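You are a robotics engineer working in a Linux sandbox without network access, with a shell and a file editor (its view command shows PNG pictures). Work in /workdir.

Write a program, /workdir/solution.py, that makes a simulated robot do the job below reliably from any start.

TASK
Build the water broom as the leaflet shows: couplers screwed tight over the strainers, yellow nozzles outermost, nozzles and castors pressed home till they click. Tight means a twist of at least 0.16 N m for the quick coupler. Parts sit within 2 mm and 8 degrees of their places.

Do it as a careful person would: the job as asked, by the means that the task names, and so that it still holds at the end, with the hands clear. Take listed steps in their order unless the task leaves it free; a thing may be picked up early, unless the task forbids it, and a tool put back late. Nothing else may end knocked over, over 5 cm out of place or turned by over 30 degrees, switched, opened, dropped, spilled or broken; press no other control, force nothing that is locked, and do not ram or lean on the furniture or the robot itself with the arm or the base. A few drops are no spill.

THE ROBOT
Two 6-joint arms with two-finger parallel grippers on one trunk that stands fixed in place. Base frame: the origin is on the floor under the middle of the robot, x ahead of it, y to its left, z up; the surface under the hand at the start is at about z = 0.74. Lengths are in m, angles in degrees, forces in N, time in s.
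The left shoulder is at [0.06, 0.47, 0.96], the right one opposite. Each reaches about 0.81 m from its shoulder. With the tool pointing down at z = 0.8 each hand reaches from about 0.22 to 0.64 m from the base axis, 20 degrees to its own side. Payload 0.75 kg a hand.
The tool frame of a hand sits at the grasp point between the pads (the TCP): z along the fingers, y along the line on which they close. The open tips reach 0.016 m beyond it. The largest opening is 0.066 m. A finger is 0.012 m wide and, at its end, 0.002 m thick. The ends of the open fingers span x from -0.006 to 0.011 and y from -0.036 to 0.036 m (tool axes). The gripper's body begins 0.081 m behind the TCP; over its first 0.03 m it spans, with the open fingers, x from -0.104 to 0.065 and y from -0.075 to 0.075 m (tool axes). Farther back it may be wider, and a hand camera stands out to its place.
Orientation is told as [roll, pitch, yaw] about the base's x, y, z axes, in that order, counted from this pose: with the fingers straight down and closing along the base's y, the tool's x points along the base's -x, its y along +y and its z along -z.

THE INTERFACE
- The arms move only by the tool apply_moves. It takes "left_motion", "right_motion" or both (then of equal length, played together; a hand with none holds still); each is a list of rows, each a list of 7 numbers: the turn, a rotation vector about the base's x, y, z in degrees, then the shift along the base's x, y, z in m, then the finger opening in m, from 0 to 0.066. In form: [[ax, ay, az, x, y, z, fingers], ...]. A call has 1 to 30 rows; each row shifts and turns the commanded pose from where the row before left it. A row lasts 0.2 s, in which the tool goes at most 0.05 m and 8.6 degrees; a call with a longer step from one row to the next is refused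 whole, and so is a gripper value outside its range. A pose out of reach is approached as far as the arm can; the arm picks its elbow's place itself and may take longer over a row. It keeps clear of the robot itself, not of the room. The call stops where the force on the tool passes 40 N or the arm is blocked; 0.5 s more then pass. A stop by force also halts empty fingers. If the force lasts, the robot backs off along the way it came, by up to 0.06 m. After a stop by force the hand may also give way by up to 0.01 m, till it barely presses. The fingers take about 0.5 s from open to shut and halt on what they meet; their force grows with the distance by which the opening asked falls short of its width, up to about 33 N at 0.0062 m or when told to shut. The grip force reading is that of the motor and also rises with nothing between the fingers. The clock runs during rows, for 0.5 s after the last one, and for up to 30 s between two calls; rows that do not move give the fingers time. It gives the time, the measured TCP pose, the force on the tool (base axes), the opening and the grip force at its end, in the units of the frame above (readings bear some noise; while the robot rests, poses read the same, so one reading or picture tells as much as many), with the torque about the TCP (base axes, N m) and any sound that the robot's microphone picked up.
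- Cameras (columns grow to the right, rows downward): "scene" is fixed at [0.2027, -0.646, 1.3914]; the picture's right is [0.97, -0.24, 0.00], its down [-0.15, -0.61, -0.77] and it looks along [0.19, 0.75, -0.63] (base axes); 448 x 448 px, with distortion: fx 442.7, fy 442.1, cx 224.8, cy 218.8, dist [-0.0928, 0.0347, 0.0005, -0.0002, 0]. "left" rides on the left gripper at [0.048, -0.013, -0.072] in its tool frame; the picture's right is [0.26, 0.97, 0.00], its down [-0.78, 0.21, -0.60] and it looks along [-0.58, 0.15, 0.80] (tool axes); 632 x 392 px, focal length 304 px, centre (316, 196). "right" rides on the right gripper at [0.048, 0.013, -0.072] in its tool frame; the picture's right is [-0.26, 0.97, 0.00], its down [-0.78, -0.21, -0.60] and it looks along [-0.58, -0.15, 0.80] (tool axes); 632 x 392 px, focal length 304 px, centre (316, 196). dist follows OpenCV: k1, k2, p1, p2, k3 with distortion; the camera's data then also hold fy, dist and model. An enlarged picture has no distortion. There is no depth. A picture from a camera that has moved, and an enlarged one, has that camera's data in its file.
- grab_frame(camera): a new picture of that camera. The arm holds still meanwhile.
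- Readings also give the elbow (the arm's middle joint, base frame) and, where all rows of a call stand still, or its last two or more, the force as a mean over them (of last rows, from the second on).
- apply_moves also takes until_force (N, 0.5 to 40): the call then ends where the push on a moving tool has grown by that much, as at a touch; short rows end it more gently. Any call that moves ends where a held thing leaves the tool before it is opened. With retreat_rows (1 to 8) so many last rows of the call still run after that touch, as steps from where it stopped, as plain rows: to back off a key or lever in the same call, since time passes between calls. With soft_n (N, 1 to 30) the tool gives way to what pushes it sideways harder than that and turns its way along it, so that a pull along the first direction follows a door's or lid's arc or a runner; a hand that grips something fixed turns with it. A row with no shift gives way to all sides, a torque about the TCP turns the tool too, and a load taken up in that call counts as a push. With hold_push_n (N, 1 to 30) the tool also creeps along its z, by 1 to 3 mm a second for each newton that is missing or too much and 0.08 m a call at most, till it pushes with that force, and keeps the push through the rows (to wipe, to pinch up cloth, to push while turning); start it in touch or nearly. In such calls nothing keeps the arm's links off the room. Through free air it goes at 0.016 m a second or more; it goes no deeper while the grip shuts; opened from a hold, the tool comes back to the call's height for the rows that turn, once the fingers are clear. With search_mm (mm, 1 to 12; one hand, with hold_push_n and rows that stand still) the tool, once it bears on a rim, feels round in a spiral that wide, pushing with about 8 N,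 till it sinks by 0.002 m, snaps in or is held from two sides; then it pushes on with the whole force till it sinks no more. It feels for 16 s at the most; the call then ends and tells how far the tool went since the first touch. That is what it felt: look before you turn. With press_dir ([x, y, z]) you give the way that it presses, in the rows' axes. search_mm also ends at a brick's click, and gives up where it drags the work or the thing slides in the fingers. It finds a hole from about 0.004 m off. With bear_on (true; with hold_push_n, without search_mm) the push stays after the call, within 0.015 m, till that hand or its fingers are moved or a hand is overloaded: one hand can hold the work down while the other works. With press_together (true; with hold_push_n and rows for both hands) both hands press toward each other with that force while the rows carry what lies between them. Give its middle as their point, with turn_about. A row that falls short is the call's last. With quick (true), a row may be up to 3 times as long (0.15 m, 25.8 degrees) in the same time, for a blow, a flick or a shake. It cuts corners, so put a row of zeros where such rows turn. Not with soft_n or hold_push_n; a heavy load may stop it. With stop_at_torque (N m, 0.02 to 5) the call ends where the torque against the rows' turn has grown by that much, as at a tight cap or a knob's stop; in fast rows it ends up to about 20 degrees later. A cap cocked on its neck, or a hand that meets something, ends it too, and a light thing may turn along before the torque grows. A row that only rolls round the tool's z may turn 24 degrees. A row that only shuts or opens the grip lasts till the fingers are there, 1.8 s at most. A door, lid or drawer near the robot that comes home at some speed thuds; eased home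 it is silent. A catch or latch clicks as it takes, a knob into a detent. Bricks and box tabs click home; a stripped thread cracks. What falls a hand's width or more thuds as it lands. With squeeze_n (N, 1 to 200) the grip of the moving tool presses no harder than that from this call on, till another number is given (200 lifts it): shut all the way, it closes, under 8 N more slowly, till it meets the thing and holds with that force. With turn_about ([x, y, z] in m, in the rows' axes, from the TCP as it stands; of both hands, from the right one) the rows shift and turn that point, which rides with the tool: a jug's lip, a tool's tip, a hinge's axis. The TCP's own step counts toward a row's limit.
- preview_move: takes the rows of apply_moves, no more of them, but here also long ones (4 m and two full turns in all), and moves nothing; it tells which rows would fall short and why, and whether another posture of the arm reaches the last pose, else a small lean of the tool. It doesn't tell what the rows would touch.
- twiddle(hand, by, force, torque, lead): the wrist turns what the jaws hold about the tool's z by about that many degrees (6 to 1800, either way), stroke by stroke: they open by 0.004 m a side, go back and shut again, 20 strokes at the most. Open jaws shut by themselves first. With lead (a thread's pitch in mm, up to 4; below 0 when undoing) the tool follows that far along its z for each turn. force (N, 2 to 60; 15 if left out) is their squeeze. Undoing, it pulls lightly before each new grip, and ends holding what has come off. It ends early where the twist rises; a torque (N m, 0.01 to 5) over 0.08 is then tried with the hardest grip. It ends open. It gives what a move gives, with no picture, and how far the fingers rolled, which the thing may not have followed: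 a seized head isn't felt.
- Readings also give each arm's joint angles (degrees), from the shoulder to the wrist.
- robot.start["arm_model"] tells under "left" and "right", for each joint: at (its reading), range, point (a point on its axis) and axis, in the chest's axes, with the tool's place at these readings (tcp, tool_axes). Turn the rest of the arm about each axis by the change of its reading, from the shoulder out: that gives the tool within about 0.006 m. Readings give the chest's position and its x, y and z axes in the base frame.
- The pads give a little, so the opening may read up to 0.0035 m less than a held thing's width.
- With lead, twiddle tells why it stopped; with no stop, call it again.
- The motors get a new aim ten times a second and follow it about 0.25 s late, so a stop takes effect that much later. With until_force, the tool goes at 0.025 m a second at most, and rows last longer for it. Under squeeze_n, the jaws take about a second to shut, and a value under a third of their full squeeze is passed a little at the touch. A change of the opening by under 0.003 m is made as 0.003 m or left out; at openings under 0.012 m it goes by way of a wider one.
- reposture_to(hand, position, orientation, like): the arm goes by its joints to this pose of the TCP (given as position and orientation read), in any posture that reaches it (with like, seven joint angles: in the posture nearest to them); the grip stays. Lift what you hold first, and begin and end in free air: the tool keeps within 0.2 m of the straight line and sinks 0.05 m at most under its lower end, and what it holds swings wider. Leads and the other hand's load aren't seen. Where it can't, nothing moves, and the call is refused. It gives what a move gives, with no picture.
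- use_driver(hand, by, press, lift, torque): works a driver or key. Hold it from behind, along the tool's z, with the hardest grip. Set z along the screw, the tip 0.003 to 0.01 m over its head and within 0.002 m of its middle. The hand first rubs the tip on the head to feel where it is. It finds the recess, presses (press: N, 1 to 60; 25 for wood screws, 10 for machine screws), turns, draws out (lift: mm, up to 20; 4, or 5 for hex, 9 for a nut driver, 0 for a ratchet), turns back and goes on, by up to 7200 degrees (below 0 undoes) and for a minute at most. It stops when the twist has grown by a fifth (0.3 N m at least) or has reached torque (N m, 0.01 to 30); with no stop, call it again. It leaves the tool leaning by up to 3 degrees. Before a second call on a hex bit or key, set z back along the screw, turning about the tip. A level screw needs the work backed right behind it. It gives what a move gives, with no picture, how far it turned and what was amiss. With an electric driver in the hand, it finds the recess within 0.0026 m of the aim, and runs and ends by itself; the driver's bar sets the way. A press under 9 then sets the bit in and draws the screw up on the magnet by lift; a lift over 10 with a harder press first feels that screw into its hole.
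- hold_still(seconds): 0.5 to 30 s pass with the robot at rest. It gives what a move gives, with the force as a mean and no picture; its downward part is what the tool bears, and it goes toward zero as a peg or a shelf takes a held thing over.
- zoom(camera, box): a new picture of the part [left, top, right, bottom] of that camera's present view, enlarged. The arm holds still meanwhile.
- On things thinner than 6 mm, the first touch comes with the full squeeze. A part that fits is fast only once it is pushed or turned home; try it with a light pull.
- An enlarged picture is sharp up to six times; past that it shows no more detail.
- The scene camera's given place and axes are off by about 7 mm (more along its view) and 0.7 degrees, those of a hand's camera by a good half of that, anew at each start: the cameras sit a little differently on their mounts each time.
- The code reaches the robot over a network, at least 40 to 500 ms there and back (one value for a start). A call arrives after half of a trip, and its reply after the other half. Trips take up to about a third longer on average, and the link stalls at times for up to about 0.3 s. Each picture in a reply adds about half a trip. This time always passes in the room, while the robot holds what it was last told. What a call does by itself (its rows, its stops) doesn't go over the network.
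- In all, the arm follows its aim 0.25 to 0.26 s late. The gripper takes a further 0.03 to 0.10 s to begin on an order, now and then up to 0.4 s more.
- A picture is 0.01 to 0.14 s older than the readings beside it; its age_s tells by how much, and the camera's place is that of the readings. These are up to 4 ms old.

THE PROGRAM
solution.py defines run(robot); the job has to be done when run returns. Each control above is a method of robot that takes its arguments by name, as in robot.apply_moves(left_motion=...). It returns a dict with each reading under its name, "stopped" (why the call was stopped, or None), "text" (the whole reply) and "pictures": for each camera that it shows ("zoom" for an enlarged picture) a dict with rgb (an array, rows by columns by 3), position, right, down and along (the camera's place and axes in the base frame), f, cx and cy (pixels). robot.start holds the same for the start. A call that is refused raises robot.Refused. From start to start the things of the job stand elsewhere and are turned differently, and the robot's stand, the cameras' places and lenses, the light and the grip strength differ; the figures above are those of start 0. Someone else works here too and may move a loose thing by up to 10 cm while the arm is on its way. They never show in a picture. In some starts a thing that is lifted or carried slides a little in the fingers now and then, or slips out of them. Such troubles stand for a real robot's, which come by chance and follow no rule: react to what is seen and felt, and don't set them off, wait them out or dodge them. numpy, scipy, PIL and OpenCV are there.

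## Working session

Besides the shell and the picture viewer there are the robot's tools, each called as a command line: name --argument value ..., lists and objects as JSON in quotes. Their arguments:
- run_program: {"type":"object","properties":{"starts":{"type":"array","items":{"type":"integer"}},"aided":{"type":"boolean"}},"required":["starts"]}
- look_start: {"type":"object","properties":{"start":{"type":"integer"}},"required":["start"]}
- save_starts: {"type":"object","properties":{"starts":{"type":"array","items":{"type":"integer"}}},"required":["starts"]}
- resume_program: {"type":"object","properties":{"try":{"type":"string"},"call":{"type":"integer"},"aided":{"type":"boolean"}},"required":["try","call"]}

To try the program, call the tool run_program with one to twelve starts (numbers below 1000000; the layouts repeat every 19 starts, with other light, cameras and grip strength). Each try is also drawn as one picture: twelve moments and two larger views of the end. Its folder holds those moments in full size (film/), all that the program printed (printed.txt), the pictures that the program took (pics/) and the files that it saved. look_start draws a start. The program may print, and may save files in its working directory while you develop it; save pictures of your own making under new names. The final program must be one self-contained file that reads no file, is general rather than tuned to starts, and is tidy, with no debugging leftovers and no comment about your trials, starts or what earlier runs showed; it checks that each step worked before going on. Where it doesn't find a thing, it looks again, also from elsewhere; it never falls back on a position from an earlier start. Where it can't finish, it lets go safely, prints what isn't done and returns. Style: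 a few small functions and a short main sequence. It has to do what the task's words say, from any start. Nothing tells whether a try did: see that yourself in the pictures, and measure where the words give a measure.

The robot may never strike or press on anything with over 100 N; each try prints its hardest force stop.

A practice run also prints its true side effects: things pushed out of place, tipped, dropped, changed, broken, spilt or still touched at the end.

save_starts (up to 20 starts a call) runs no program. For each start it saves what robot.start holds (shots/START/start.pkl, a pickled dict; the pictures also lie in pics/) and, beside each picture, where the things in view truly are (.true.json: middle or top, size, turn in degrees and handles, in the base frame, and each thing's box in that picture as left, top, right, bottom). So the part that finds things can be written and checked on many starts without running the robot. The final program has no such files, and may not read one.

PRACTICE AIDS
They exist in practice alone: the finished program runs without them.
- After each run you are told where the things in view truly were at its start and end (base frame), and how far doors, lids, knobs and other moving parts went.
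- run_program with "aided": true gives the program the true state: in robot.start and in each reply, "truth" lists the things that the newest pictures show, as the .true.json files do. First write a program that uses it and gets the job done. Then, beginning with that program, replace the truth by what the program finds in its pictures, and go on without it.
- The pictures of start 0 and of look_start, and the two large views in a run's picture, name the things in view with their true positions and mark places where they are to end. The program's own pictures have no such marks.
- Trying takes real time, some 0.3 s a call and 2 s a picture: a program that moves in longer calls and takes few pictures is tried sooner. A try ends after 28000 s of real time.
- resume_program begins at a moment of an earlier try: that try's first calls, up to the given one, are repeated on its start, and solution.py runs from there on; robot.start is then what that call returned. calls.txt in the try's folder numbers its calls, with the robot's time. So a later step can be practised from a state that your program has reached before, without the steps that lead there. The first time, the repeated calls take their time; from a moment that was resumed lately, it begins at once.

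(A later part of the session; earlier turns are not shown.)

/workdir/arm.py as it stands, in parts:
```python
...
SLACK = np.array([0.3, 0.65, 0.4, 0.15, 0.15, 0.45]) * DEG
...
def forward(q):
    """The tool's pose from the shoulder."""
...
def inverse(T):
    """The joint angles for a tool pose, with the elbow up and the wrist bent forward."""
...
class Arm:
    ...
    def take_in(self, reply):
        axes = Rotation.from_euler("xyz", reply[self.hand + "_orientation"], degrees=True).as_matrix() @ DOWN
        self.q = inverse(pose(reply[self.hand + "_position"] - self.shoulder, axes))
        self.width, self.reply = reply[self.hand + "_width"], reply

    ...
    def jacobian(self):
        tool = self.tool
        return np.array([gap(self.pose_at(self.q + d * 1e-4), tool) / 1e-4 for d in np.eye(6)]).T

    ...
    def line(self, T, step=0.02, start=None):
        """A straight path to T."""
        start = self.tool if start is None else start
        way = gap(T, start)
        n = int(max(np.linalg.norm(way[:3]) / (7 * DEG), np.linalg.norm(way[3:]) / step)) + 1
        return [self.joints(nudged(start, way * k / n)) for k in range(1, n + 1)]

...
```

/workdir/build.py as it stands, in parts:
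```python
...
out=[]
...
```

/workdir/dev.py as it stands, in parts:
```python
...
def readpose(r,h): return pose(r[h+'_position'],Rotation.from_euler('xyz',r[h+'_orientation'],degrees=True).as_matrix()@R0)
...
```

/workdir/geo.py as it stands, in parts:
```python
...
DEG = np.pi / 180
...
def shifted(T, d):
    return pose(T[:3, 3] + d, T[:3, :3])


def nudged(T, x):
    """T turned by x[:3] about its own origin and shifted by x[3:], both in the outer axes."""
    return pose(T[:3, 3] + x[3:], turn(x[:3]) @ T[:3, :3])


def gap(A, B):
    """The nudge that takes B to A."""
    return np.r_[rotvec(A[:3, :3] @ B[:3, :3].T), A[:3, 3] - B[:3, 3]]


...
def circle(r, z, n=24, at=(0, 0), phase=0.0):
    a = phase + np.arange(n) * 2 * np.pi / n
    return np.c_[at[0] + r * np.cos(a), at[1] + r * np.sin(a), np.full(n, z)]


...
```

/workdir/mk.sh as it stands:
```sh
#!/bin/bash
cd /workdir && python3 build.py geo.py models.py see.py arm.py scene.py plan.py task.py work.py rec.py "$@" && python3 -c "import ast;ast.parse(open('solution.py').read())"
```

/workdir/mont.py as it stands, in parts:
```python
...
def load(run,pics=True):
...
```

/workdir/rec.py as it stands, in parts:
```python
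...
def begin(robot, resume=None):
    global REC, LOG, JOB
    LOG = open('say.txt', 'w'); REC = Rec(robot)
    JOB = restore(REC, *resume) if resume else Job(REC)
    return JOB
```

run_program --starts '[1,4]'

```text
start 1: the program crashed; ended at 282 s after 179 calls; force stops 0; side effects: none; picture: runs/013_start1/film.png
truly, at the start (base frame, m): jet strainer middle [0.36, 0.205, 0.75], turned 150.0 degrees; jet strainer middle [0.507, 0.128, 0.75], turned -9.0 degrees; jet strainer middle [0.303, 0.098, 0.75], turned -129.0 degrees; jet strainer middle [0.487, -0.025, 0.75], turned 104.0 degrees; height spacer middle [0.296, 0.306, 0.747], turned 7.0 degrees; height spacer middle [0.354, -0.116, 0.747], turned 57.0 degrees; quick coupler middle [0.512, 0.351, 0.753], turned -46.0 degrees; quick coupler middle [0.49, 0.181, 0.753], turned 132.0 degrees; quick coupler middle [0.389, 0.024, 0.77], turned -136.0 degrees; quick coupler middle [0.523, -0.153, 0.753], turned -58.0 degrees; yellow nozzle middle [0.289, 0.256, 0.75], turned 89.0 degrees; green nozzle middle [0.507, 0.427, 0.75], turned 141.0 degrees; green nozzle middle [0.318, 0.045, 0.75], turned 75.0 degrees; yellow nozzle middle [0.479, -0.087, 0.75], turned 130.0 degrees; swivel castor middle [0.427, 0.203, 0.769], turned 65.0 degrees; swivel castor middle [0.418, 0.108, 0.76], turned -6.0 degrees
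truly, at the end (base frame, m): jet strainer middle [0.555, 0.119, 0.796], turned -87.0 degrees; jet strainer middle [0.555, 0.065, 0.796], turned -56.0 degrees; jet strainer middle [0.347, 0.18, 0.75], turned 71.0 degrees; jet strainer middle [0.551, 0.012, 0.785], turned 123.0 degrees; height spacer middle [0.296, 0.306, 0.747], turned 7.0 degrees; height spacer middle [0.354, -0.116, 0.747], turned 57.0 degrees; quick coupler middle [0.512, 0.351, 0.753], turned -46.0 degrees; quick coupler middle [0.49, 0.181, 0.753], turned 132.0 degrees; quick coupler middle [0.389, 0.024, 0.77], turned -136.0 degrees; quick coupler middle [0.523, -0.153, 0.753], turned -58.0 degrees; yellow nozzle middle [0.289, 0.256, 0.75], turned 89.0 degrees; green nozzle middle [0.507, 0.427, 0.75], turned 141.0 degrees; green nozzle middle [0.318, 0.045, 0.75], turned 75.0 degrees; yellow nozzle middle [0.479, -0.087, 0.75], turned 130.0 degrees; swivel castor middle [0.427, 0.203, 0.769], turned 65.0 degrees; swivel castor middle [0.418, 0.108, 0.76], turned -6.0 degrees
Traceback (most recent call last):
  File "solution.py", line 1283, in run
    job.align(arm, seat + UP * 0.014)
    ~~~~~~~~~^^^^^^^^^^^^^^^^^^^^^^^^
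  File "solution.py", line 1197, in align
    self.inspect(arm, point - UP * 0.008)
    ~~~~~~~~~~~~^^^^^^^^^^^^^^^^^^^^^^^^^
  File "solution.py", line 1174, in inspect
    kind, before = arm.held.kind, arm.grip
                   ^^^^^^^^
AttributeError: 'NoneType' object has no attribute 'held'

start 4: the program ran to its end; ended at 276 s after 205 calls; force stops 0; side effects: wb coupler is still touched; picture: runs/013_start4/film.png
truly, at the start (base frame, m): jet strainer middle [0.301, -0.059, 0.75], turned 33.0 degrees; jet strainer middle [0.501, 0.019, 0.75], turned -61.0 degrees; jet strainer middle [0.475, 0.235, 0.75], turned 33.0 degrees; jet strainer middle [0.492, -0.268, 0.75], turned -134.0 degrees; height spacer middle [0.497, 0.097, 0.747], turned 172.0 degrees; height spacer middle [0.337, -0.187, 0.747], turned -93.0 degrees; quick coupler middle [0.339, -0.237, 0.753], turned -176.0 degrees; quick coupler middle [0.351, 0.213, 0.753], turned -10.0 degrees; quick coupler middle [0.3, -0.15, 0.753], turned -68.0 degrees; quick coupler middle [0.486, 0.148, 0.753], turned 171.0 degrees; yellow nozzle middle [0.351, 0.114, 0.75], turned 21.0 degrees; green nozzle middle [0.345, 0.067, 0.75], turned -62.0 degrees; green nozzle middle [0.349, 0.016, 0.75], turned 127.0 degrees; yellow nozzle middle [0.565, -0.226, 0.75], turned -162.0 degrees; swivel castor middle [0.436, -0.003, 0.752], turned -57.0 degrees; swivel castor middle [0.391, -0.137, 0.769], turned 68.0 degrees
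truly, at the end (base frame, m): jet strainer middle [0.403, 0.017, 0.746], turned -31.0 degrees; jet strainer middle [0.555, 0.077, 0.796], turned -60.0 degrees; jet strainer middle [0.55, 0.023, 0.785], turned -89.0 degrees; jet strainer middle [0.555, -0.086, 0.796], turned 161.0 degrees; height spacer middle [0.497, 0.097, 0.747], turned 172.0 degrees; height spacer middle [0.337, -0.187, 0.747], turned -93.0 degrees; quick coupler middle [0.339, -0.237, 0.753], turned -176.0 degrees; quick coupler middle [0.549, 0.022, 0.815], turned -140.0 degrees; quick coupler middle [0.486, 0.148, 0.753], turned 171.0 degrees; green nozzle middle [0.349, 0.016, 0.75], turned 127.0 degrees; yellow nozzle middle [0.565, -0.226, 0.75], turned -162.0 degrees; swivel castor middle [0.436, -0.003, 0.752], turned -57.0 degrees; swivel castor middle [0.391, -0.137, 0.769], turned 68.0 degrees; spray bar middle [0.572, -0.005, 0.777], turned -90.0 degrees; broom leaflet middle [0.799, 0.018, 0.873], turned -91.0 degrees; adjusting knob middle [0.505, 0.53, 0.853], turned -90.0 degrees
```

```bash
cd /workdir; grep -v spot runs/013_start1/say.txt | cut -c1-170 | head -90
```

```text
[3] bench left 0.8720196 1210 [-4.3  3.   1.3 11.6 13.9  1.4] [-503.4  360.7  220. ]
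[12] bench right 0.866877 952 [-1.   1.2  1.7 14.4 10.8 -3.3] [-503.4 -579.3  220. ]
[39] checkpoint survey
[39] move strainer [-246.2    3.6   10.4] left tilt 57.0 direct True merit 2.0030118249531608
[43]   relocate True 0.77 476 1 [ 0.1  0.2 -0.1 -0.3 -0.6  0.3] score 0.19 215 [-0.4 -0.1 -0.   2.1 -0.1 -0.6]
[43]   recognise 0.232325479388237 [ 1.9  1.  -0.   2.3  4.6  0. ]
[43] move strainer [ -62.9 -120.     9.3] right tilt 40.0 direct True merit 1.8821815226698413
[47]   relocate True 0.82 698 1 [ 0.2  0.5  0.3  0.7  0.1 -0.2] score 1.06 211 [ 1.6  0.6 -0.  -0.5 -0.5  0.4]
[48]   approach miss [ 0.3 -0.2 -0.2 -2.6  3.4  1.9]
[50]   settled miss [ 0.   0.7  0.4 -0.3 -0.8 -0.7]
[51]   width 12.1 want 13.4
[54]   inhand 0.73 177 [ 0.3  0.5 -0.3  0.1  0.2 -0.3] bench True 0.81 845 1 [-0.1  0.2 -0.2  0.1  0.4 -0.2]
[57]   inhand 0.8 168 [-0.4  0.3  0.3  0.3  0.2 -0.2] bench True 0.79 693 1 [-0.1 -0.8 -0.1 -0.6  0.1 -0.7]
[57]   refine 0.74 943 [ 0.   0.1  0.   0.1 -0.  -0. ] part at [ -0.2 -84.3  52.3] axis [ 0.  -0.6]
[60]   aligned [-0.5  0.1 -0.3  0.2 -0.6  0.7]
[62]   inhand 0.79 171 [-0.1 -0.1  0.1 -0.1  0.1  0.1] bench True 0.79 676 1 [-0.1 -0.2 -0.  -0.2  0.1  0.2]
[62]   refine 0.73 902 [ 0.   0.2  0.   0.3 -0.  -0. ] part at [  0.6 -83.2  46.9] axis [-0.1 -0.7]
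[63]   aligned [-0.2  0.4 -0.8  0.5 -0.4  1.1]
[65]   inhand 0.79 172 [ 0. -0. -0. -0. -0.  0.] bench True 0.8 673 1 [ 0.  -0.2 -0.1 -0.1  0.2  0.3]
[65]   refine 0.76 908 [-0.   0.2 -0.   0.1  0.  -0.2] part at [  0.1 -84.   46.2] axis [-0.4 -0.1]
[68]   aligned [ 0.4  0.3  0.3 -0.1  0.1 -0.4]
[70]   inhand 0.8 171 [-0.1 -0.   0.1 -0.1  0.   0.1] bench True 0.79 699 1 [-0.  -0.1  0.1 -0.2 -0.4 -0.2]
[70]   refine 0.73 928 [ 0.   0.2  0.   0.3 -0.  -0.1] part at [  0.9 -85.   47.7] axis [-0.2  0.2]
[71]   aligned [-0.1 -0.1  0.1  0.  -0.  -0.5]
[74]   inhand 0.87 169 [-0.2  3.7  0.2  0.9  0.1 -1. ] bench True 0.79 668 1 [ 0.  -0.2 -0.1 -0.8 -0.3  0.2]
[74]   refine 0.73 894 [ 0.   0.1  0.   0.2 -0.  -0. ] part at [  0.3 -84.3  43.8] axis [2.2 2.1]
[78]   relocate True 0.8 800 1 [ 0.1 -0.3  0.   0.4  0.2 -0.3] score 1.15 177 [ 0.3 -0.7  0.   1.7  0.9 -0.3]
[78] final [  1.7 -83.4  33.5] [-0.7 -0.3]
[78] checkpoint s-84
[78] move strainer [-43.1  32.8  10.3] left tilt 25.0 direct True merit 2.0659121565499627
[82]   relocate True 0.82 545 1 [-0.3 -0.2 -0.2  0.3 -0.8 -1.7] score 1.07 239 [ 0.2  0.   0.   1.2 -0.2 -1.5]
[83]   approach miss [-0.3 -0.4 -0.1  0.8 -2.   0.3]
[86]   settled miss [ 0.3 -0.6  0.2  1.3  0.5  0.9]
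[87]   width 11.799999999999999 want 13.4
[90]   inhand 0.7 132 [-0.3  0.6  0.2  0.5 -0.3 -0.1] bench True 0.88 402 1 [ 0.3  0.2  0.4 -0.5 -0.2  0.3]
[93]   inhand 0.71 131 [ 0.1  0.3 -0.   0.1  0.   0.2] bench True 0.69 655 12 [-0.1 -1.   0.1 -1.2 -0.3 -0.1]
[93]   refine 0.71 906 [ 0.3 -0.   0.2 -0.6 -0.7  0.6] part at [ -2.2 -28.3  53.1] axis [0.8 0.7]
[96]   aligned [ 0.1 -0.5  1.   0.5  0.6  1.4]
[98]   inhand 0.78 132 [ 0.   0.3 -0.   0.3 -0.1 -0.5] bench True 0.7 602 12 [-0.4 -0.2 -0.4  0.8  1.  -1. ]
[98]   refine 0.68 774 [ 0.   0.3  0.   0.3 -0.  -0.1] part at [ -0.3 -28.1  45.9] axis [1.1 0.4]
[101]   aligned [ 0.2 -0.5  1.2 -0.7  1.   0. ]
[103]   inhand 0.74 132 [ 0.1 -0.4 -0.  -0.1  0.1  0.1] bench True 0.7 621 4 [-0.  -0.3 -0.  -0.2 -0.2 -0. ]
[103]   refine 0.66 806 [ 0.2  0.7  0.2  0.4 -0.4  0.2] part at [  0.4 -30.   48.1] axis [0.7 0.4]
[106]   aligned [-0.  -0.5  0.8  0.4  0.7 -2.8]
[108]   inhand 0.76 132 [-0.1  0.   0.1  0.1  0.  -0.1] bench True 0.7 620 4 [-0.4 -0.7 -0.4  0.2  0.5 -0.8]
[108]   refine 0.67 821 [ 0.4  0.6  0.4 -0.4 -0.3  1. ] part at [ -1.3 -28.8  50.8] axis [ 0.4 -0.2]
[111]   aligned [-0.2  0.1 -0.6 -1.1  0.4  0.7]
[114]   inhand 0.76 133 [ 0.1  1.9 -0.   0.5 -0.  -0.3] bench True 0.67 601 12 [-0.6 -0.8 -0.6  0.8 -0.6 -1.4]
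[114]   refine 0.66 793 [-0.   0.2 -0.1  0.4 -0.  -0.3] part at [  5.5 -31.5  43.3] axis [-0.1  0.5]
[118]   relocate True 0.81 558 1 [ 0.4  0.1  0.4 -1.4  1.4  1. ] score 0.35 195 [ 0.   0.6 -0.  -4.9  0.6 -4.3]
[118]   recognise 0 False
[118] final [  0.  -28.1  33.8] [0. 0.]
[118] checkpoint s-28
[118] move strainer [-246.2    3.6   10.4] left tilt 25.0 direct True merit 2.144875770885194
[121]   relocate True 0.71 174 1 [-0.7 -0.1  0.2 -1.2 -0.1  0.8] score 0.02 236 [-0.6 -0.5 -0.  -0.1  0.  -0.2]
[121]   recognise 0.027811812236905098 [ 71.8 -92.3 -69.5  23.9 -15.3   9. ]
[121] move strainer [-246.2    3.6   10.4] left tilt 25.0 direct True merit 2.144957799357749
[124]   relocate True 0.65 122 12 [-0.4 -0.2  0.2 -0.1 -0.7  0.7] score 0.03 238 [-0.5  0.5  0.  -0.2 -0.8  0.6]
[124]   recognise 0.027193212881684303 [ -2.4   0.3   0.  -11.2 -11.   -1. ]
[124] move strainer [-189.4  110.8    9.6] left tilt 33.0 direct True merit 1.039980197516998
[128]   relocate True 0.86 174 1 [-0.1 -0.2  0.2  0.6 -1.1  0.5] score 1.15 185 [-2.3  1.8  0.  -0.8 -1.2  0.4]
[129]   approach miss [ 0.1  0.   0.1 -0.7  4.4  1. ]
[132]   settled miss [ 0.1 -0.8 -0.6 -0.8 -0.3  0.5]
[133]   width 12.1 want 13.4
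[136]   inhand 0.75 146 [-0.4  0.8  0.3  0.4 -0.2 -0.5] bench True 0.84 121 1 [ 0.1  0.  -0.1  0.1  0.2  0.4]
[139]   inhand 0.78 148 [ 0.3  0.3 -0.2  0.3 -0.2 -0.4] bench True 0.81 361 1 [-0.  -0.2  0.1 -0.6  0.7  0.2]
[139]   refine 0.77 484 [ 0.   0.2 -0.   0.3 -0.5 -0.1] part at [-3.2 28.6 46.2] axis [ 2.  -2.7]
[141]   aligned [-1.1 -0.5 -2.6  0.4 -0.4 -1.4]
[143]   inhand 0.79 146 [-0.  -0.1  0.  -0.1  0.   0.2] bench True 0.85 398 1 [ 0.2  0.1 -0.   0.2  0.4 -0. ]
[143]   refine 0.78 548 [ 0.1  0.   0.  -0.  -0.   0.1] part at [-0.6 29.5 49.2] axis [ 0.7 -1.3]
[146]   aligned [-1.1 -1.1 -0.4  0.8 -0.4  1.8]
[148]   inhand 0.79 149 [ 0.3  0.1 -0.2  0.2 -0.2 -0.3] bench True 0.82 385 1 [-0.1  0.1 -0.   0.2 -0.3 -0.2]
[148]   refine 0.75 509 [ 0.1 -0.   0.  -0.1 -0.1  0.3] part at [-1.8 29.  45.9] axis [ 1.6 -1. ]
[151]   aligned [-1.1 -0.9  0.8  1.2 -0.1  2.4]
[153]   inhand 0.83 145 [-0.2 -0.4  0.2 -0.3  0.2  0.4] bench True 0.81 380 1 [-0.1 -0.1 -0.  -0.   0.3 -0.2]
[153]   refine 0.74 496 [ 0.   0.   0.  -0.1 -0.1  0.2] part at [-1.4 28.6 45.2] axis [ 0.5 -0.9]
[156]   aligned [-0.8 -0.6 -0.8 -0.2 -0.1  0.8]
[159]   inhand 0.82 145 [-0.1  0.2  0.   0.1  0.  -0.1] bench True 0.81 389 1 [ 0.2  0.  -0.  -0.1 -0.1 -0.2]
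[159]   refine 0.76 563 [ 0.1 -0.  -0.   0.  -0.2  0. ] part at [ 4.7 24.8 45.1] axis [-1.3  0.3]
[163]   relocate True 0.83 466 1 [-0.2  0.1 -0.   0.4  0.2 -0.4] score 0.36 201 [-1.5 -0.9  0.  -2.1  5.7 -4.6]
[163]   recognise 0 False
[163] final [ 0.  28.1 33.8] [0. 0.]
[163] checkpoint s28
[163] move strainer [-246.2    3.6   10.4] left tilt 25.0 direct True merit 2.216165419775556
[167]   relocate True 0.72 155 1 [-0.5 -0.1  0.1 -0.9 -0.3  1.4] score 0.03 235 [-0.  -0.2 -0.   0.   0.6 -0.6]
[167]   recognise 0.02514440193772316 [ 44.7 -83.7 -68.8  24.2 -14.8   5.3]
[167] move strainer [-246.2    3.6   10.4] left tilt 25.0 direct True merit 2.2106628279317024
[170]   relocate True 0.71 123 5 [ 0.3  1.3  0.4  2.2 -1.5  0.1] score 0.02 237 [ 0.3  0.2  0.  -0.   0.3 -0.1]
[170]   recognise 0.027625638991594315 [ -1.8  -0.7  18.  -10.7 -11.   -0.7]
[170] move strainer [-246.2    3.6   10.4] left tilt 25.0 direct True merit 2.222237251276788
```

```bash
cd /workdir && cat > e5.py <<'E'
def run(robot):
    job = begin(robot); arm = job.arms[0]; rng = np.random.default_rng(1); out = []
    cmd = [forward(arm.q)]
    def send(qs, tag):
        rows = []
        for q in qs:
            g = gap(forward(q), cmd[0]); cmd[0] = forward(q)
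            rows.append([*(g[:3] / DEG).tolist(), *g[3:].tolist(), 0.066])
        arm.take_in(REC.apply_moves(left_motion=rows)); r = arm.reply
        out.append((tag, np.array(qs), arm.q, np.r_[r['left_torque'], r['left_force']], r['time']))
    q0 = np.array([-41, 52, 55, 20, 42, -30]) * DEG
    send(np.linspace(arm.q, q0, 25)[1:], 'go')
    for s in np.r_[np.arange(0, 1.5, 0.1), np.arange(1.5, -1.5, -0.1), np.arange(-1.5, 0.01, 0.1)]:
        send([q0 + s * DEG * np.array([1, 1.3, 1, 1, 1, 1])], 'ramp')
    J = arm.jacobian(); down = np.linalg.solve(J, np.r_[0, 0, 0, 0, 0, -1e-3])
    for k in range(6):
        send([q0 + rng.normal(size=6) * 0.7 * DEG] * 2, 'kick')
        send([q0 - down * 25 - np.sign(down) * 1.5 * DEG] * 3 + [q0 - down * h for h in np.linspace(22, 0, 8)], 'reapproach')
    for k in range(3): send([q0] * 10, 'creep')
    for name, amps, hold in (('ditherA', np.linspace(2, 0.6, 12), 1), ('ditherB', np.linspace(1.7, 0.7, 10), 2), ('ditherC', np.linspace(3, 0.8, 24), 1)):
        for k in range(6):
            send([q0 + rng.normal(size=6) * 0.7 * DEG] * 3, 'kick')
            send([q0 + SLACK * a * (-1) ** i for i, a in enumerate(amps) for _ in range(hold)] + [q0], name)
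    pickle.dump((q0, down, J, out), open('fr.pkl', 'wb'))
E
./mk.sh e5.py
```

```text
(no output)
```

run_program --starts '[1,4]'

```text
start 1: the program crashed; ended at 59 s after 64 calls; force stops 0; side effects: none; picture: runs/014_start1/film.png
truly, at the start (base frame, m): jet strainer middle [0.36, 0.205, 0.75], turned 150.0 degrees; jet strainer middle [0.507, 0.128, 0.75], turned -9.0 degrees; jet strainer middle [0.303, 0.098, 0.75], turned -129.0 degrees; jet strainer middle [0.487, -0.025, 0.75], turned 104.0 degrees; height spacer middle [0.296, 0.306, 0.747], turned 7.0 degrees; height spacer middle [0.354, -0.116, 0.747], turned 57.0 degrees; quick coupler middle [0.512, 0.351, 0.753], turned -46.0 degrees; quick coupler middle [0.49, 0.181, 0.753], turned 132.0 degrees; quick coupler middle [0.389, 0.024, 0.77], turned -136.0 degrees; quick coupler middle [0.523, -0.153, 0.753], turned -58.0 degrees; yellow nozzle middle [0.289, 0.256, 0.75], turned 89.0 degrees; green nozzle middle [0.507, 0.427, 0.75], turned 141.0 degrees; green nozzle middle [0.318, 0.045, 0.75], turned 75.0 degrees; yellow nozzle middle [0.479, -0.087, 0.75], turned 130.0 degrees; swivel castor middle [0.427, 0.203, 0.769], turned 65.0 degrees; swivel castor middle [0.418, 0.108, 0.76], turned -6.0 degrees
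truly, at the end (base frame, m): jet strainer middle [0.36, 0.205, 0.75], turned 150.0 degrees; jet strainer middle [0.507, 0.128, 0.75], turned -9.0 degrees; jet strainer middle [0.303, 0.098, 0.75], turned -129.0 degrees; jet strainer middle [0.487, -0.025, 0.75], turned 104.0 degrees; height spacer middle [0.296, 0.306, 0.747], turned 7.0 degrees; height spacer middle [0.354, -0.116, 0.747], turned 57.0 degrees; quick coupler middle [0.512, 0.351, 0.753], turned -46.0 degrees; quick coupler middle [0.49, 0.181, 0.753], turned 132.0 degrees; quick coupler middle [0.389, 0.024, 0.77], turned -136.0 degrees; quick coupler middle [0.523, -0.153, 0.753], turned -58.0 degrees; yellow nozzle middle [0.289, 0.256, 0.75], turned 89.0 degrees; green nozzle middle [0.507, 0.427, 0.75], turned 141.0 degrees; green nozzle middle [0.318, 0.045, 0.75], turned 75.0 degrees; yellow nozzle middle [0.479, -0.087, 0.75], turned 130.0 degrees; swivel castor middle [0.427, 0.203, 0.769], turned 65.0 degrees; swivel castor middle [0.418, 0.108, 0.76], turned -6.0 degrees
Traceback (most recent call last):
  File "solution.py", line 1294, in run
    send([q0 - down * 25 - np.sign(down) * 1.5 * DEG] * 3 + [q0 - down * h for h in np.linspace(22, 0, 8)], 'reapproach')
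    ~~~~^^^^^^^^^^^^^^^^^^^^^^^^^^^^^^^^^^^^^^^^^^^^^^^^^^^^^^^^^^^^^^^^^^^^^^^^^^^^^^^^^^^^^^^^^^^^^^^^^^^^^^^^^^^^^^^^^
  File "solution.py", line 1285, in send
    arm.take_in(REC.apply_moves(left_motion=rows)); r = arm.reply
                ~~~~~~~~~~~~~~~^^^^^^^^^^^^^^^^^^
  File "solution.py", line 1248, in g
    t = time.time(); r = f(**k); s.n += 1; s.note(n, k, r, time.time() - t)
                         ~^^^^^
Refused: row 1 steps farther than a row can; nothing moved

start 4: the program crashed; ended at 57 s after 64 calls; force stops 0; side effects: none; picture: runs/014_start4/film.png
truly, at the start (base frame, m): jet strainer middle [0.301, -0.059, 0.75], turned 33.0 degrees; jet strainer middle [0.501, 0.019, 0.75], turned -61.0 degrees; jet strainer middle [0.475, 0.235, 0.75], turned 33.0 degrees; jet strainer middle [0.492, -0.268, 0.75], turned -134.0 degrees; height spacer middle [0.497, 0.097, 0.747], turned 172.0 degrees; height spacer middle [0.337, -0.187, 0.747], turned -93.0 degrees; quick coupler middle [0.339, -0.237, 0.753], turned -176.0 degrees; quick coupler middle [0.351, 0.213, 0.753], turned -10.0 degrees; quick coupler middle [0.3, -0.15, 0.753], turned -68.0 degrees; quick coupler middle [0.486, 0.148, 0.753], turned 171.0 degrees; yellow nozzle middle [0.351, 0.114, 0.75], turned 21.0 degrees; green nozzle middle [0.345, 0.067, 0.75], turned -62.0 degrees; green nozzle middle [0.349, 0.016, 0.75], turned 127.0 degrees; yellow nozzle middle [0.565, -0.226, 0.75], turned -162.0 degrees; swivel castor middle [0.436, -0.003, 0.752], turned -57.0 degrees; swivel castor middle [0.391, -0.137, 0.769], turned 68.0 degrees
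truly, at the end (base frame, m): jet strainer middle [0.301, -0.059, 0.75], turned 33.0 degrees; jet strainer middle [0.501, 0.019, 0.75], turned -61.0 degrees; jet strainer middle [0.475, 0.235, 0.75], turned 33.0 degrees; jet strainer middle [0.492, -0.268, 0.75], turned -134.0 degrees; height spacer middle [0.497, 0.097, 0.747], turned 172.0 degrees; height spacer middle [0.337, -0.187, 0.747], turned -93.0 degrees; quick coupler middle [0.339, -0.237, 0.753], turned -176.0 degrees; quick coupler middle [0.351, 0.213, 0.753], turned -10.0 degrees; quick coupler middle [0.3, -0.15, 0.753], turned -68.0 degrees; quick coupler middle [0.486, 0.148, 0.753], turned 171.0 degrees; yellow nozzle middle [0.351, 0.114, 0.75], turned 21.0 degrees; green nozzle middle [0.345, 0.067, 0.75], turned -62.0 degrees; green nozzle middle [0.349, 0.016, 0.75], turned 127.0 degrees; yellow nozzle middle [0.565, -0.226, 0.75], turned -162.0 degrees; swivel castor middle [0.436, -0.003, 0.752], turned -57.0 degrees; swivel castor middle [0.391, -0.137, 0.769], turned 68.0 degrees
Traceback (most recent call last):
  File "solution.py", line 1294, in run
    send([q0 - down * 25 - np.sign(down) * 1.5 * DEG] * 3 + [q0 - down * h for h in np.linspace(22, 0, 8)], 'reapproach')
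    ~~~~^^^^^^^^^^^^^^^^^^^^^^^^^^^^^^^^^^^^^^^^^^^^^^^^^^^^^^^^^^^^^^^^^^^^^^^^^^^^^^^^^^^^^^^^^^^^^^^^^^^^^^^^^^^^^^^^^
  File "solution.py", line 1285, in send
    arm.take_in(REC.apply_moves(left_motion=rows)); r = arm.reply
                ~~~~~~~~~~~~~~~^^^^^^^^^^^^^^^^^^
  File "solution.py", line 1248, in g
    t = time.time(); r = f(**k); s.n += 1; s.note(n, k, r, time.time() - t)
                         ~^^^^^
Refused: row 1 steps farther than a row can; nothing moved
```

```bash
cd /workdir && python3 - <<'E'
s=open('e5.py').read()
s=s.replace("rows.append([*(g[:3] / DEG).tolist(), *g[3:].tolist(), 0.066])","n = int(np.linalg.norm(g[3:]) / 0.049) + 1; g = g / n; rows += [[*(g[:3] / DEG).tolist(), *g[3:].tolist(), 0.066]] * n")
s=s.replace("    for s in np.r_[np.arange(0, 1.5, 0.1), np.arange(1.5, -1.5, -0.1), np.arange(-1.5, 0.01, 0.1)]:\n        send([q0 + s * DEG * np.array([1, 1.3, 1, 1, 1, 1])], 'ramp')\n","")
open('e5.py','w').write(s)
E
./mk.sh e5.py; cat > an6.py <<'E'
import sys
from dev import load,readpose
from arm import *
np.set_printoptions(linewidth=200,suppress=True,precision=2)
import matplotlib
E
cat > an6.py <<'E'
import sys
from dev import load,readpose
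from arm import *
np.set_printoptions(linewidth=200,suppress=True,precision=2)
im=np.full((900,1350,3),255,np.uint8)
for run,col in (('014_start1',(255,0,0)),('014_start4',(0,0,255))):
    L=load(run,False); sh=np.array([0.06,0.47,0.96]); cmd=shifted(readpose(L[0][2],'left'),-sh); C=[];Q=[];TAU=[]
    for n,k,r,dt in L[1:]:
        for row in k['left_motion']: cmd=nudged(cmd,np.r_[np.array(row[:3])*DEG,row[3:6]])
        q=inverse(shifted(readpose(r,'left'),-sh)); C.append(inverse(cmd)); Q.append(q)
        J=np.array([gap(forward(q+d*1e-4),forward(q))/1e-4 for d in np.eye(6)]).T; TAU.append(J.T@np.r_[r['left_torque'],r['left_force']])
    C,Q,TAU=np.array(C)[:62]/DEG,np.array(Q)[:62]/DEG,np.array(TAU)[:62]
    for j in range(6):
        P=np.c_[225+450*(j%3)+(C[:,j]-C[0,j])*100,225+450*(j//3)-(Q[:,j]-C[0,j])*100].astype(np.int32)
        cv2.polylines(im,[P],False,col); [cv2.circle(im,tuple(p),2,col,-1) for p in P.tolist()]
        cv2.line(im,(25+450*(j%3),425+450*(j//3)),(425+450*(j%3),25+450*(j//3)),(150,150,150))
        A=np.c_[(Q-C)[:,j]*DEG,np.ones(62)]; k=np.linalg.lstsq(A,TAU[:,j],rcond=None)[0]; print(run,j,'K',k[0].round(1),'zero at',(-k[1]/k[0]/DEG).round(2),'res',(A@k-TAU[:,j]).std().round(3))
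cv2.imwrite('v/a.png',im[...,::-1])
E
python3 an6.py
```

```text
014_start1 0 K 25.4 zero at 0.12 res 0.396
014_start1 1 K 40.1 zero at 0.23 res 0.406
014_start1 2 K 48.6 zero at 1.1 res 0.593
014_start1 3 K 3.5 zero at -0.13 res 0.081
014_start1 4 K 30.0 zero at -0.85 res 0.374
014_start1 5 K 1.1 zero at 0.42 res 0.033
014_start4 0 K 8.2 zero at -0.04 res 0.304
014_start4 1 K 45.3 zero at -0.19 res 0.455
014_start4 2 K 66.0 zero at 1.39 res 0.526
014_start4 3 K 2.0 zero at -0.95 res 0.082
014_start4 4 K 34.3 zero at -0.86 res 0.31
014_start4 5 K 2.3 zero at 1.4 res 0.042
```

View /workdir/v/a.png

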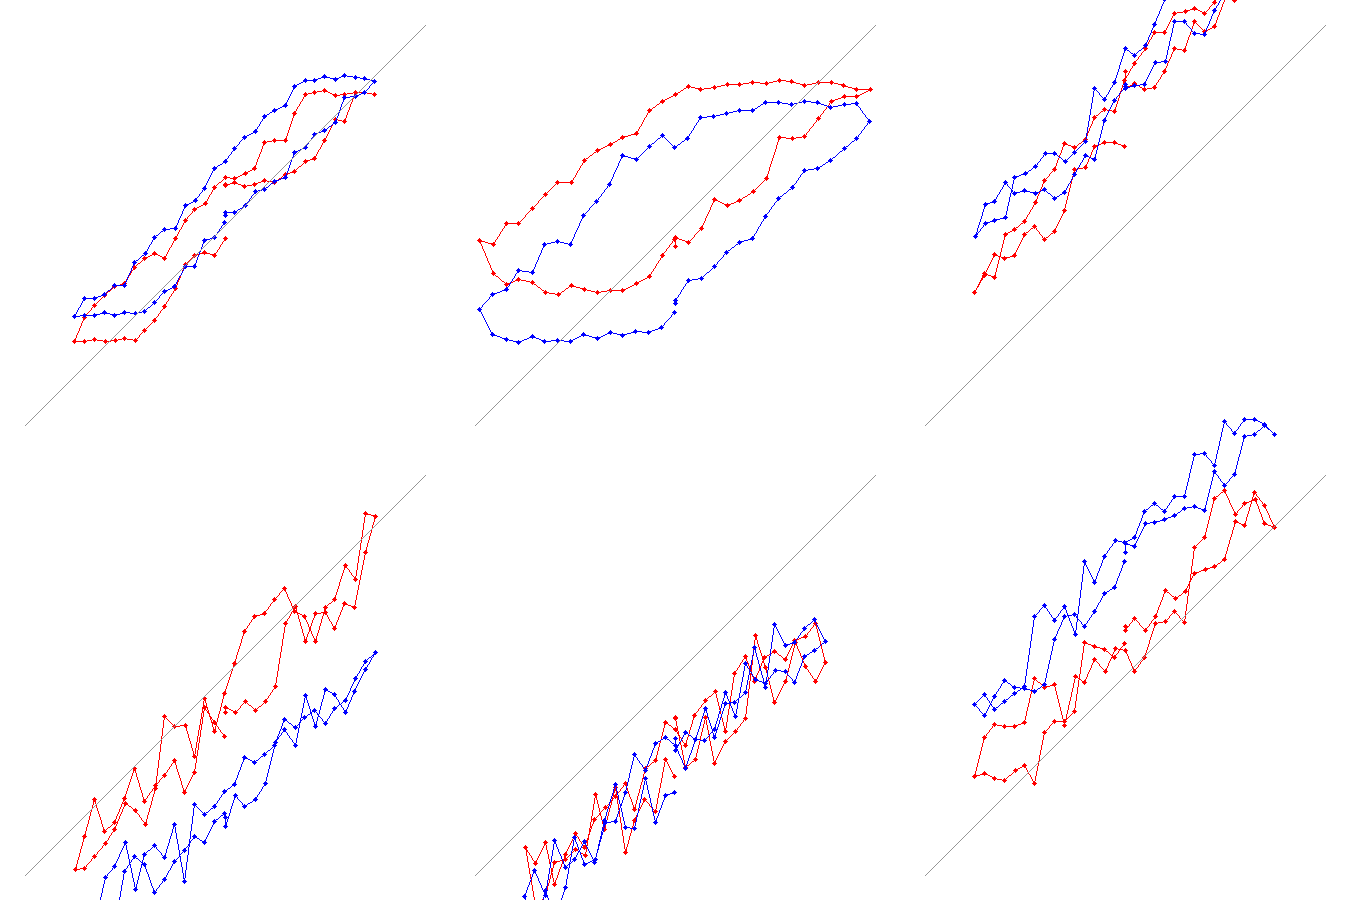

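run_program --starts '[1]'

```text
start 1: the program crashed; ended at 103 s after 42 calls; force stops 0; side effects: none; picture: runs/015_start1/film.png
truly, at the start (base frame, m): jet strainer middle [0.36, 0.205, 0.75], turned 150.0 degrees; jet strainer middle [0.507, 0.128, 0.75], turned -9.0 degrees; jet strainer middle [0.303, 0.098, 0.75], turned -129.0 degrees; jet strainer middle [0.487, -0.025, 0.75], turned 104.0 degrees; height spacer middle [0.296, 0.306, 0.747], turned 7.0 degrees; height spacer middle [0.354, -0.116, 0.747], turned 57.0 degrees; quick coupler middle [0.512, 0.351, 0.753], turned -46.0 degrees; quick coupler middle [0.49, 0.181, 0.753], turned 132.0 degrees; quick coupler middle [0.389, 0.024, 0.77], turned -136.0 degrees; quick coupler middle [0.523, -0.153, 0.753], turned -58.0 degrees; yellow nozzle middle [0.289, 0.256, 0.75], turned 89.0 degrees; green nozzle middle [0.507, 0.427, 0.75], turned 141.0 degrees; green nozzle middle [0.318, 0.045, 0.75], turned 75.0 degrees; yellow nozzle middle [0.479, -0.087, 0.75], turned 130.0 degrees; swivel castor middle [0.427, 0.203, 0.769], turned 65.0 degrees; swivel castor middle [0.418, 0.108, 0.76], turned -6.0 degrees
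truly, at the end (base frame, m): jet strainer middle [0.36, 0.205, 0.75], turned 150.0 degrees; jet strainer middle [0.507, 0.128, 0.75], turned -9.0 degrees; jet strainer middle [0.303, 0.098, 0.75], turned -129.0 degrees; jet strainer middle [0.487, -0.025, 0.75], turned 104.0 degrees; height spacer middle [0.296, 0.306, 0.747], turned 7.0 degrees; height spacer middle [0.354, -0.116, 0.747], turned 57.0 degrees; quick coupler middle [0.512, 0.351, 0.753], turned -46.0 degrees; quick coupler middle [0.49, 0.181, 0.753], turned 132.0 degrees; quick coupler middle [0.389, 0.024, 0.77], turned -136.0 degrees; quick coupler middle [0.523, -0.153, 0.753], turned -58.0 degrees; yellow nozzle middle [0.289, 0.256, 0.75], turned 89.0 degrees; green nozzle middle [0.507, 0.427, 0.75], turned 141.0 degrees; green nozzle middle [0.318, 0.045, 0.75], turned 75.0 degrees; yellow nozzle middle [0.479, -0.087, 0.75], turned 130.0 degrees; swivel castor middle [0.427, 0.203, 0.769], turned 65.0 degrees; swivel castor middle [0.418, 0.108, 0.76], turned -6.0 degrees
Traceback (most recent call last):
  File "solution.py", line 1297, in run
    send([q0 + SLACK * a * (-1) ** i for i, a in enumerate(amps) for _ in range(hold)] + [q0], name)
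    ~~~~^^^^^^^^^^^^^^^^^^^^^^^^^^^^^^^^^^^^^^^^^^^^^^^^^^^^^^^^^^^^^^^^^^^^^^^^^^^^^^^^^^^^^^^^^^^^
  File "solution.py", line 1285, in send
    arm.take_in(REC.apply_moves(left_motion=rows)); r = arm.reply
                ~~~~~~~~~~~~~~~^^^^^^^^^^^^^^^^^^
  File "solution.py", line 1248, in g
    t = time.time(); r = f(**k); s.n += 1; s.note(n, k, r, time.time() - t)
                         ~^^^^^
Refused: the rows must be a list of 1 to 30 entries
```

```bash
cd /workdir && cat > an7.py <<'E'
import sys
from dev import load,readpose
from arm import *
np.set_printoptions(linewidth=200,suppress=True,precision=2)
def series(run):
    L=load(run,False); sh=np.array([0.06,0.47,0.96]); cmd=shifted(readpose(L[0][2],'left'),-sh); C=[];Q=[];JQ=[];P=[]
    for n,k,r,dt in L[1:]:
        for row in k['left_motion']: cmd=nudged(cmd,np.r_[np.array(row[:3])*DEG,row[3:6]])
        T=shifted(readpose(r,'left'),-sh); C.append(inverse(cmd)/DEG); Q.append(inverse(T)/DEG); JQ.append(np.delete(r['left_joint angles'],2)); P.append(gap(T,cmd)*np.r_[[1/DEG]*3,[1e3]*3])
    return map(np.array,(C,Q,JQ,P))
C,Q,JQ,P=series('014_start1')
for i in range(0,34): print((C[i]-C[0])[0].round(1),JQ[i],(Q[i]-C[i]).round(2),P[i].round(1))
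C,Q,JQ,P=series('015_start1')
for i in list(range(2,13,2))+[13,14,15]+list(range(17,len(C),2)): print(i,JQ[i],(Q[i]-C[i]).round(2),P[i].round(1))
E
python3 an7.py
```

```text
0.0 [ 40.6  40.5  67.7 -19.5  41.7  29.3] [ 0.41 -0.22  1.53 -0.38 -0.43  0.49] [ 0.6  0.9 -0.  -2.2  6.2 -7.6]
0.0 [ 40.6  40.6  67.5 -19.5  41.7  29.3] [ 0.39 -0.13  1.36 -0.32 -0.43  0.45] [ 0.5  0.8 -0.  -1.7  5.7 -7.4]
0.1 [ 40.6  40.6  67.5 -19.6  41.2  29.3] [ 0.32 -0.3   1.31 -0.48 -1.03  0.47] [-0.1  0.3 -0.3 -1.1  3.1 -4.3]
0.2 [ 40.6  40.7  67.5 -19.6  41.3  29.3] [ 0.19 -0.3   1.15 -0.47 -1.05  0.25] [-0.4  0.2 -0.2 -1.4  1.4 -3.2]
0.3 [ 40.6  41.   67.5 -19.6  41.7  29.3] [ 0.1  -0.13  1.07 -0.65 -0.72  0.28] [-0.2  0.6 -0.2 -2.7  1.1 -5.1]
0.4 [ 40.6  41.   67.6 -19.8  41.3  29.2] [ 0.05 -0.32  1.14 -0.67 -1.28  0.44] [-0.6  0.1 -0.5 -2.2 -0.8 -2.6]
0.5 [ 40.6  41.1  67.9 -19.8  41.5  29.1] [-0.07 -0.41  1.26 -0.61 -1.16  0.26] [-0.6  0.2 -0.5 -3.5 -1.2 -2.6]
0.6 [ 40.5  41.1  68.  -20.5  41.4  29.1] [-0.1  -0.45  1.15 -0.09 -1.17  0.24] [-0.3 -0.2 -0.7 -2.3 -1.  -1.1]
0.7 [ 40.5  41.3  68.2 -20.8  41.6  29. ] [-0.16 -0.44  1.34 -0.01 -1.13  0.31] [-0.  -0.1 -0.8 -3.4 -0.8 -2.4]
0.8 [ 40.4  41.7  68.1 -20.4  42.4  28.9] [-0.16 -0.17  1.13 -0.47 -0.4   0.26] [ 0.1  0.7 -0.4 -5.   0.1 -5.4]
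0.9 [ 40.3  41.7  68.1 -20.6  42.1  28.8] [-0.23 -0.31  1.09 -0.28 -0.82  0.18] [-0.2  0.2 -0.6 -4.1 -1.7 -2.9]
1.0 [ 40.2  41.7  68.5 -20.5  41.8  28.7] [-0.15 -0.42  1.28 -0.37 -1.27  0.16] [-0.5  0.1 -0.6 -3.5 -1.8 -2.3]
1.1 [ 40.   41.8  68.5 -20.5  42.   28.5] [-0.05 -0.37  1.15 -0.63 -1.17  0.44] [-0.5  0.2 -0.6 -3.  -1.3 -2.4]
1.2 [ 39.9  42.1  68.5 -20.5  42.4  28.3] [-0.17 -0.32  1.21 -0.48 -0.88  0.29] [-0.2  0.4 -0.5 -4.3 -1.2 -3.6]
1.3 [ 39.7  42.1  68.7 -20.7  42.2  28.2] [ 0.03 -0.4   1.22 -0.63 -1.22  0.52] [-0.5  0.2 -0.6 -2.7 -0.6 -2.4]
1.4 [ 39.7  42.1  68.8 -21.2  42.1  28.2] [-0.07 -0.54  1.31 -0.17 -1.47  0.3 ] [-0.5 -0.3 -0.8 -2.3 -1.4 -0.8]
1.5 [ 39.7  42.1  69.1 -21.6  42.2  28.4] [-0.19 -0.59  1.38  0.09 -1.37 -0.03] [-0.4 -0.3 -0.7 -3.  -1.6 -0.6]
1.4 [ 39.7  42.1  69.1 -21.6  42.5  28.4] [-0.07 -0.46  1.45  0.22 -0.89  0.11] [ 0.2  0.1 -0.6 -3.3  1.2 -3. ]
1.3 [ 39.7  42.2  69.1 -20.9  42.4  28.2] [ 0.02 -0.3   1.54 -0.35 -0.91  0.45] [ 0.1  0.5 -0.5 -4.1  1.7 -5.8]
1.2 [ 39.7  42.2  69.1 -21.   42.3  28.2] [ 0.11 -0.13  1.58 -0.11 -0.86  0.51] [ 0.5  0.6 -0.6 -3.6  3.2 -7.8]
1.1 [ 39.7  42.2  69.  -20.6  42.2  28.2] [ 0.2  -0.    1.68 -0.34 -0.94  0.5 ] [ 0.4  0.8 -0.4 -3.8  3.9 -9.9]
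1.0 [ 39.7  42.2  68.6 -20.7  42.4  28.2] [ 0.35  0.1   1.48 -0.32 -0.76  0.85] [ 0.7  0.8 -0.5 -2.5  5.2 -9.9]
0.9 [ 39.7  42.2  68.4 -20.3  42.3  28.2] [ 0.42  0.27  1.32 -0.56 -0.72  0.86] [  0.6   1.   -0.4  -2.1   5.2 -11. ]
0.8 [ 39.7  42.2  68.3 -20.6  42.   28.6] [ 0.51  0.41  1.32 -0.22 -0.86  0.57] [  0.7   0.8  -0.2  -0.9   6.3 -12. ]
0.7 [ 39.9  42.2  68.3 -20.6  42.3  28.7] [ 0.41  0.5   1.46 -0.07 -0.52  0.58] [  1.2   1.1  -0.2  -2.4   7.1 -14.4]
0.6 [ 40.1  42.2  68.3 -20.8  42.1  29.3] [ 0.25  0.64  1.53  0.26 -0.59 -0.08] [  1.1   1.1   0.   -3.1   6.3 -16.1]
0.5 [ 40.2  42.2  68.3 -20.8  41.5  29.4] [ 0.35  0.75  1.61  0.26 -1.06  0.14] [  1.1   0.9  -0.2  -2.1   6.2 -17.1]
0.4 [ 40.2  42.2  68.2 -20.6  41.8  29.4] [ 0.42  0.88  1.53  0.21 -0.56  0.14] [  1.4   1.3   0.1  -2.3   8.  -18.8]
0.3 [ 40.4  42.2  68.1 -20.5  41.8  29.3] [ 0.27  0.99  1.62  0.28 -0.55  0.21] [  1.6   1.4  -0.2  -3.6   7.1 -20.6]
0.2 [ 40.5  42.2  67.9 -20.4  41.6  29.8] [ 0.32  1.1   1.56  0.23 -0.61 -0.03] [  1.5   1.5   0.1  -3.1   7.2 -21.4]
0.1 [ 40.5  42.1  67.8 -20.   41.3  29.7] [ 0.37  1.26  1.51  0.02 -0.81 -0.06] [  1.2   1.6   0.2  -2.7   6.8 -22.7]
0.0 [ 40.5  42.1  67.5 -19.8  41.6  29.7] [ 0.48  1.31  1.45 -0.18 -0.55  0.24] [  1.4   1.8   0.2  -2.5   7.9 -23.4]
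-0.1 [ 40.6  42.   67.4 -19.5  41.5  29.8] [ 0.48  1.36  1.24 -0.46 -0.38  0.37] [  1.3   1.9   0.2  -2.5   7.3 -23.1]
-0.2 [ 40.8  41.9  67.3 -19.6  41.2  29.8] [ 0.41  1.4   1.35 -0.04 -0.65  0.24] [  1.5   1.6   0.   -2.1   7.  -23.6]
2 [ 40.5  40.4  66.9 -19.4  41.2  29.2] [ 0.52 -0.36  0.74 -0.57 -0.86  0.71] [-0.4 -0.  -0.2  1.8  3.4 -0.1]
4 [ 40.7  40.3  67.  -19.3  41.3  29. ] [ 0.31 -0.51  0.87 -0.52 -0.71  0.83] [-0.2 -0.  -0.4 -0.1  2.2  0.5]
6 [ 40.7  40.3  67.1 -19.9  41.3  29.5] [ 0.3  -0.46  0.89 -0.01 -0.69  0.25] [-0.1 -0.2 -0.1  0.5  3.   0.2]
8 [ 40.5  40.9  66.2 -19.1  41.8  28.7] [ 0.57  0.08  0.1  -0.85 -0.3   1.18] [-0.1  0.3 -0.2  2.5  3.3 -1.7]
10 [ 40.7  40.8  66.8 -19.2  41.4  29.2] [ 0.32 -0.04  0.71 -0.62 -0.74  0.7 ] [-0.1  0.3 -0.3  0.   2.  -3.7]
12 [ 40.6  40.9  66.6 -19.7  41.4  29.3] [ 0.47  0.11  0.34 -0.27 -0.71  0.67] [-0.  -0.1 -0.2  2.6  2.9 -2.5]
13 [ 40.6  40.9  66.6 -19.7  41.4  29.3] [ 0.39  0.11  0.49 -0.17 -0.73  0.59] [ 0.1 -0.  -0.3  1.8  2.8 -3.5]
14 [ 40.6  41.   66.7 -19.7  41.3  29.3] [ 0.41  0.16  0.55 -0.21 -0.75  0.61] [ 0.1  0.1 -0.3  1.6  3.  -4.4]
15 [ 40.6  41.   66.7 -19.7  41.3  29.3] [ 0.39  0.26  0.45 -0.27 -0.67  0.65] [ 0.2  0.2 -0.3  1.5  2.8 -5.1]
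17 [ 40.8  41.1  68.2 -19.8  40.8  30. ] [ 0.2   0.3   2.08 -0.02 -1.33 -0.18] [  0.5   1.   -0.1  -3.9   4.6 -15.3]
19 [ 40.8  41.4  67.1 -19.7  41.   29.6] [ 0.19  0.59  0.86 -0.28 -0.99  0.34] [  0.2   0.6  -0.3  -1.    1.6 -10.9]
21 [ 40.8  41.4  68.  -19.9  40.5  29.9] [ 0.2   0.66  1.83 -0.05 -1.57 -0.02] [  0.5   0.9  -0.3  -3.    3.5 -17.1]
23 [ 40.7  41.3  68.  -19.6  40.9  29.7] [ 0.34  0.52  1.82 -0.29 -1.16  0.16] [  0.6   1.2  -0.1  -3.    5.3 -16.4]
25 [ 40.9  41.3  67.5 -19.5  41.   29.7] [ 0.13  0.5   1.37 -0.43 -1.05  0.26] [  0.3   1.   -0.3  -3.2   2.2 -13.5]
27 [ 40.8  41.5  67.1 -19.5  41.   29.5] [ 0.2   0.73  0.82 -0.46 -0.93  0.4 ] [  0.3   0.8  -0.3  -1.3   1.6 -12.4]
29 [ 40.8  41.3  67.9 -19.8  40.7  29.8] [ 0.2   0.47  1.87 -0.24 -1.48  0.16] [  0.4   0.9  -0.3  -3.4   3.4 -15.6]
31 [ 41.   41.6  67.2 -19.5  40.9  29.6] [-0.06  0.88  0.97 -0.37 -1.11  0.21] [  0.3   0.9  -0.5  -3.3  -0.5 -14.8]
33 [ 40.9  41.6  67.1 -19.7  41.1  29.7] [ 0.13  0.86  0.91 -0.34 -0.9   0.21] [  0.4   0.9  -0.2  -2.1   1.6 -14.5]
35 [ 40.9  41.5  66.8 -19.2  41.7  29.4] [ 0.09  0.69  0.58 -0.77 -0.4   0.53] [  0.3   1.1  -0.2  -2.6   0.8 -11.5]
37 [ 41.2  41.6  66.5 -19.2  41.7  29.3] [-0.15  0.75  0.41 -0.7  -0.48  0.55] [  0.2   0.9  -0.5  -3.4  -1.9 -10.8]
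39 [ 40.9  42.   66.2 -19.   41.8  29.2] [ 0.16  1.16  0.02 -1.05 -0.3   0.83] [  0.3   1.2  -0.3  -1.3   0.  -13.3]
```

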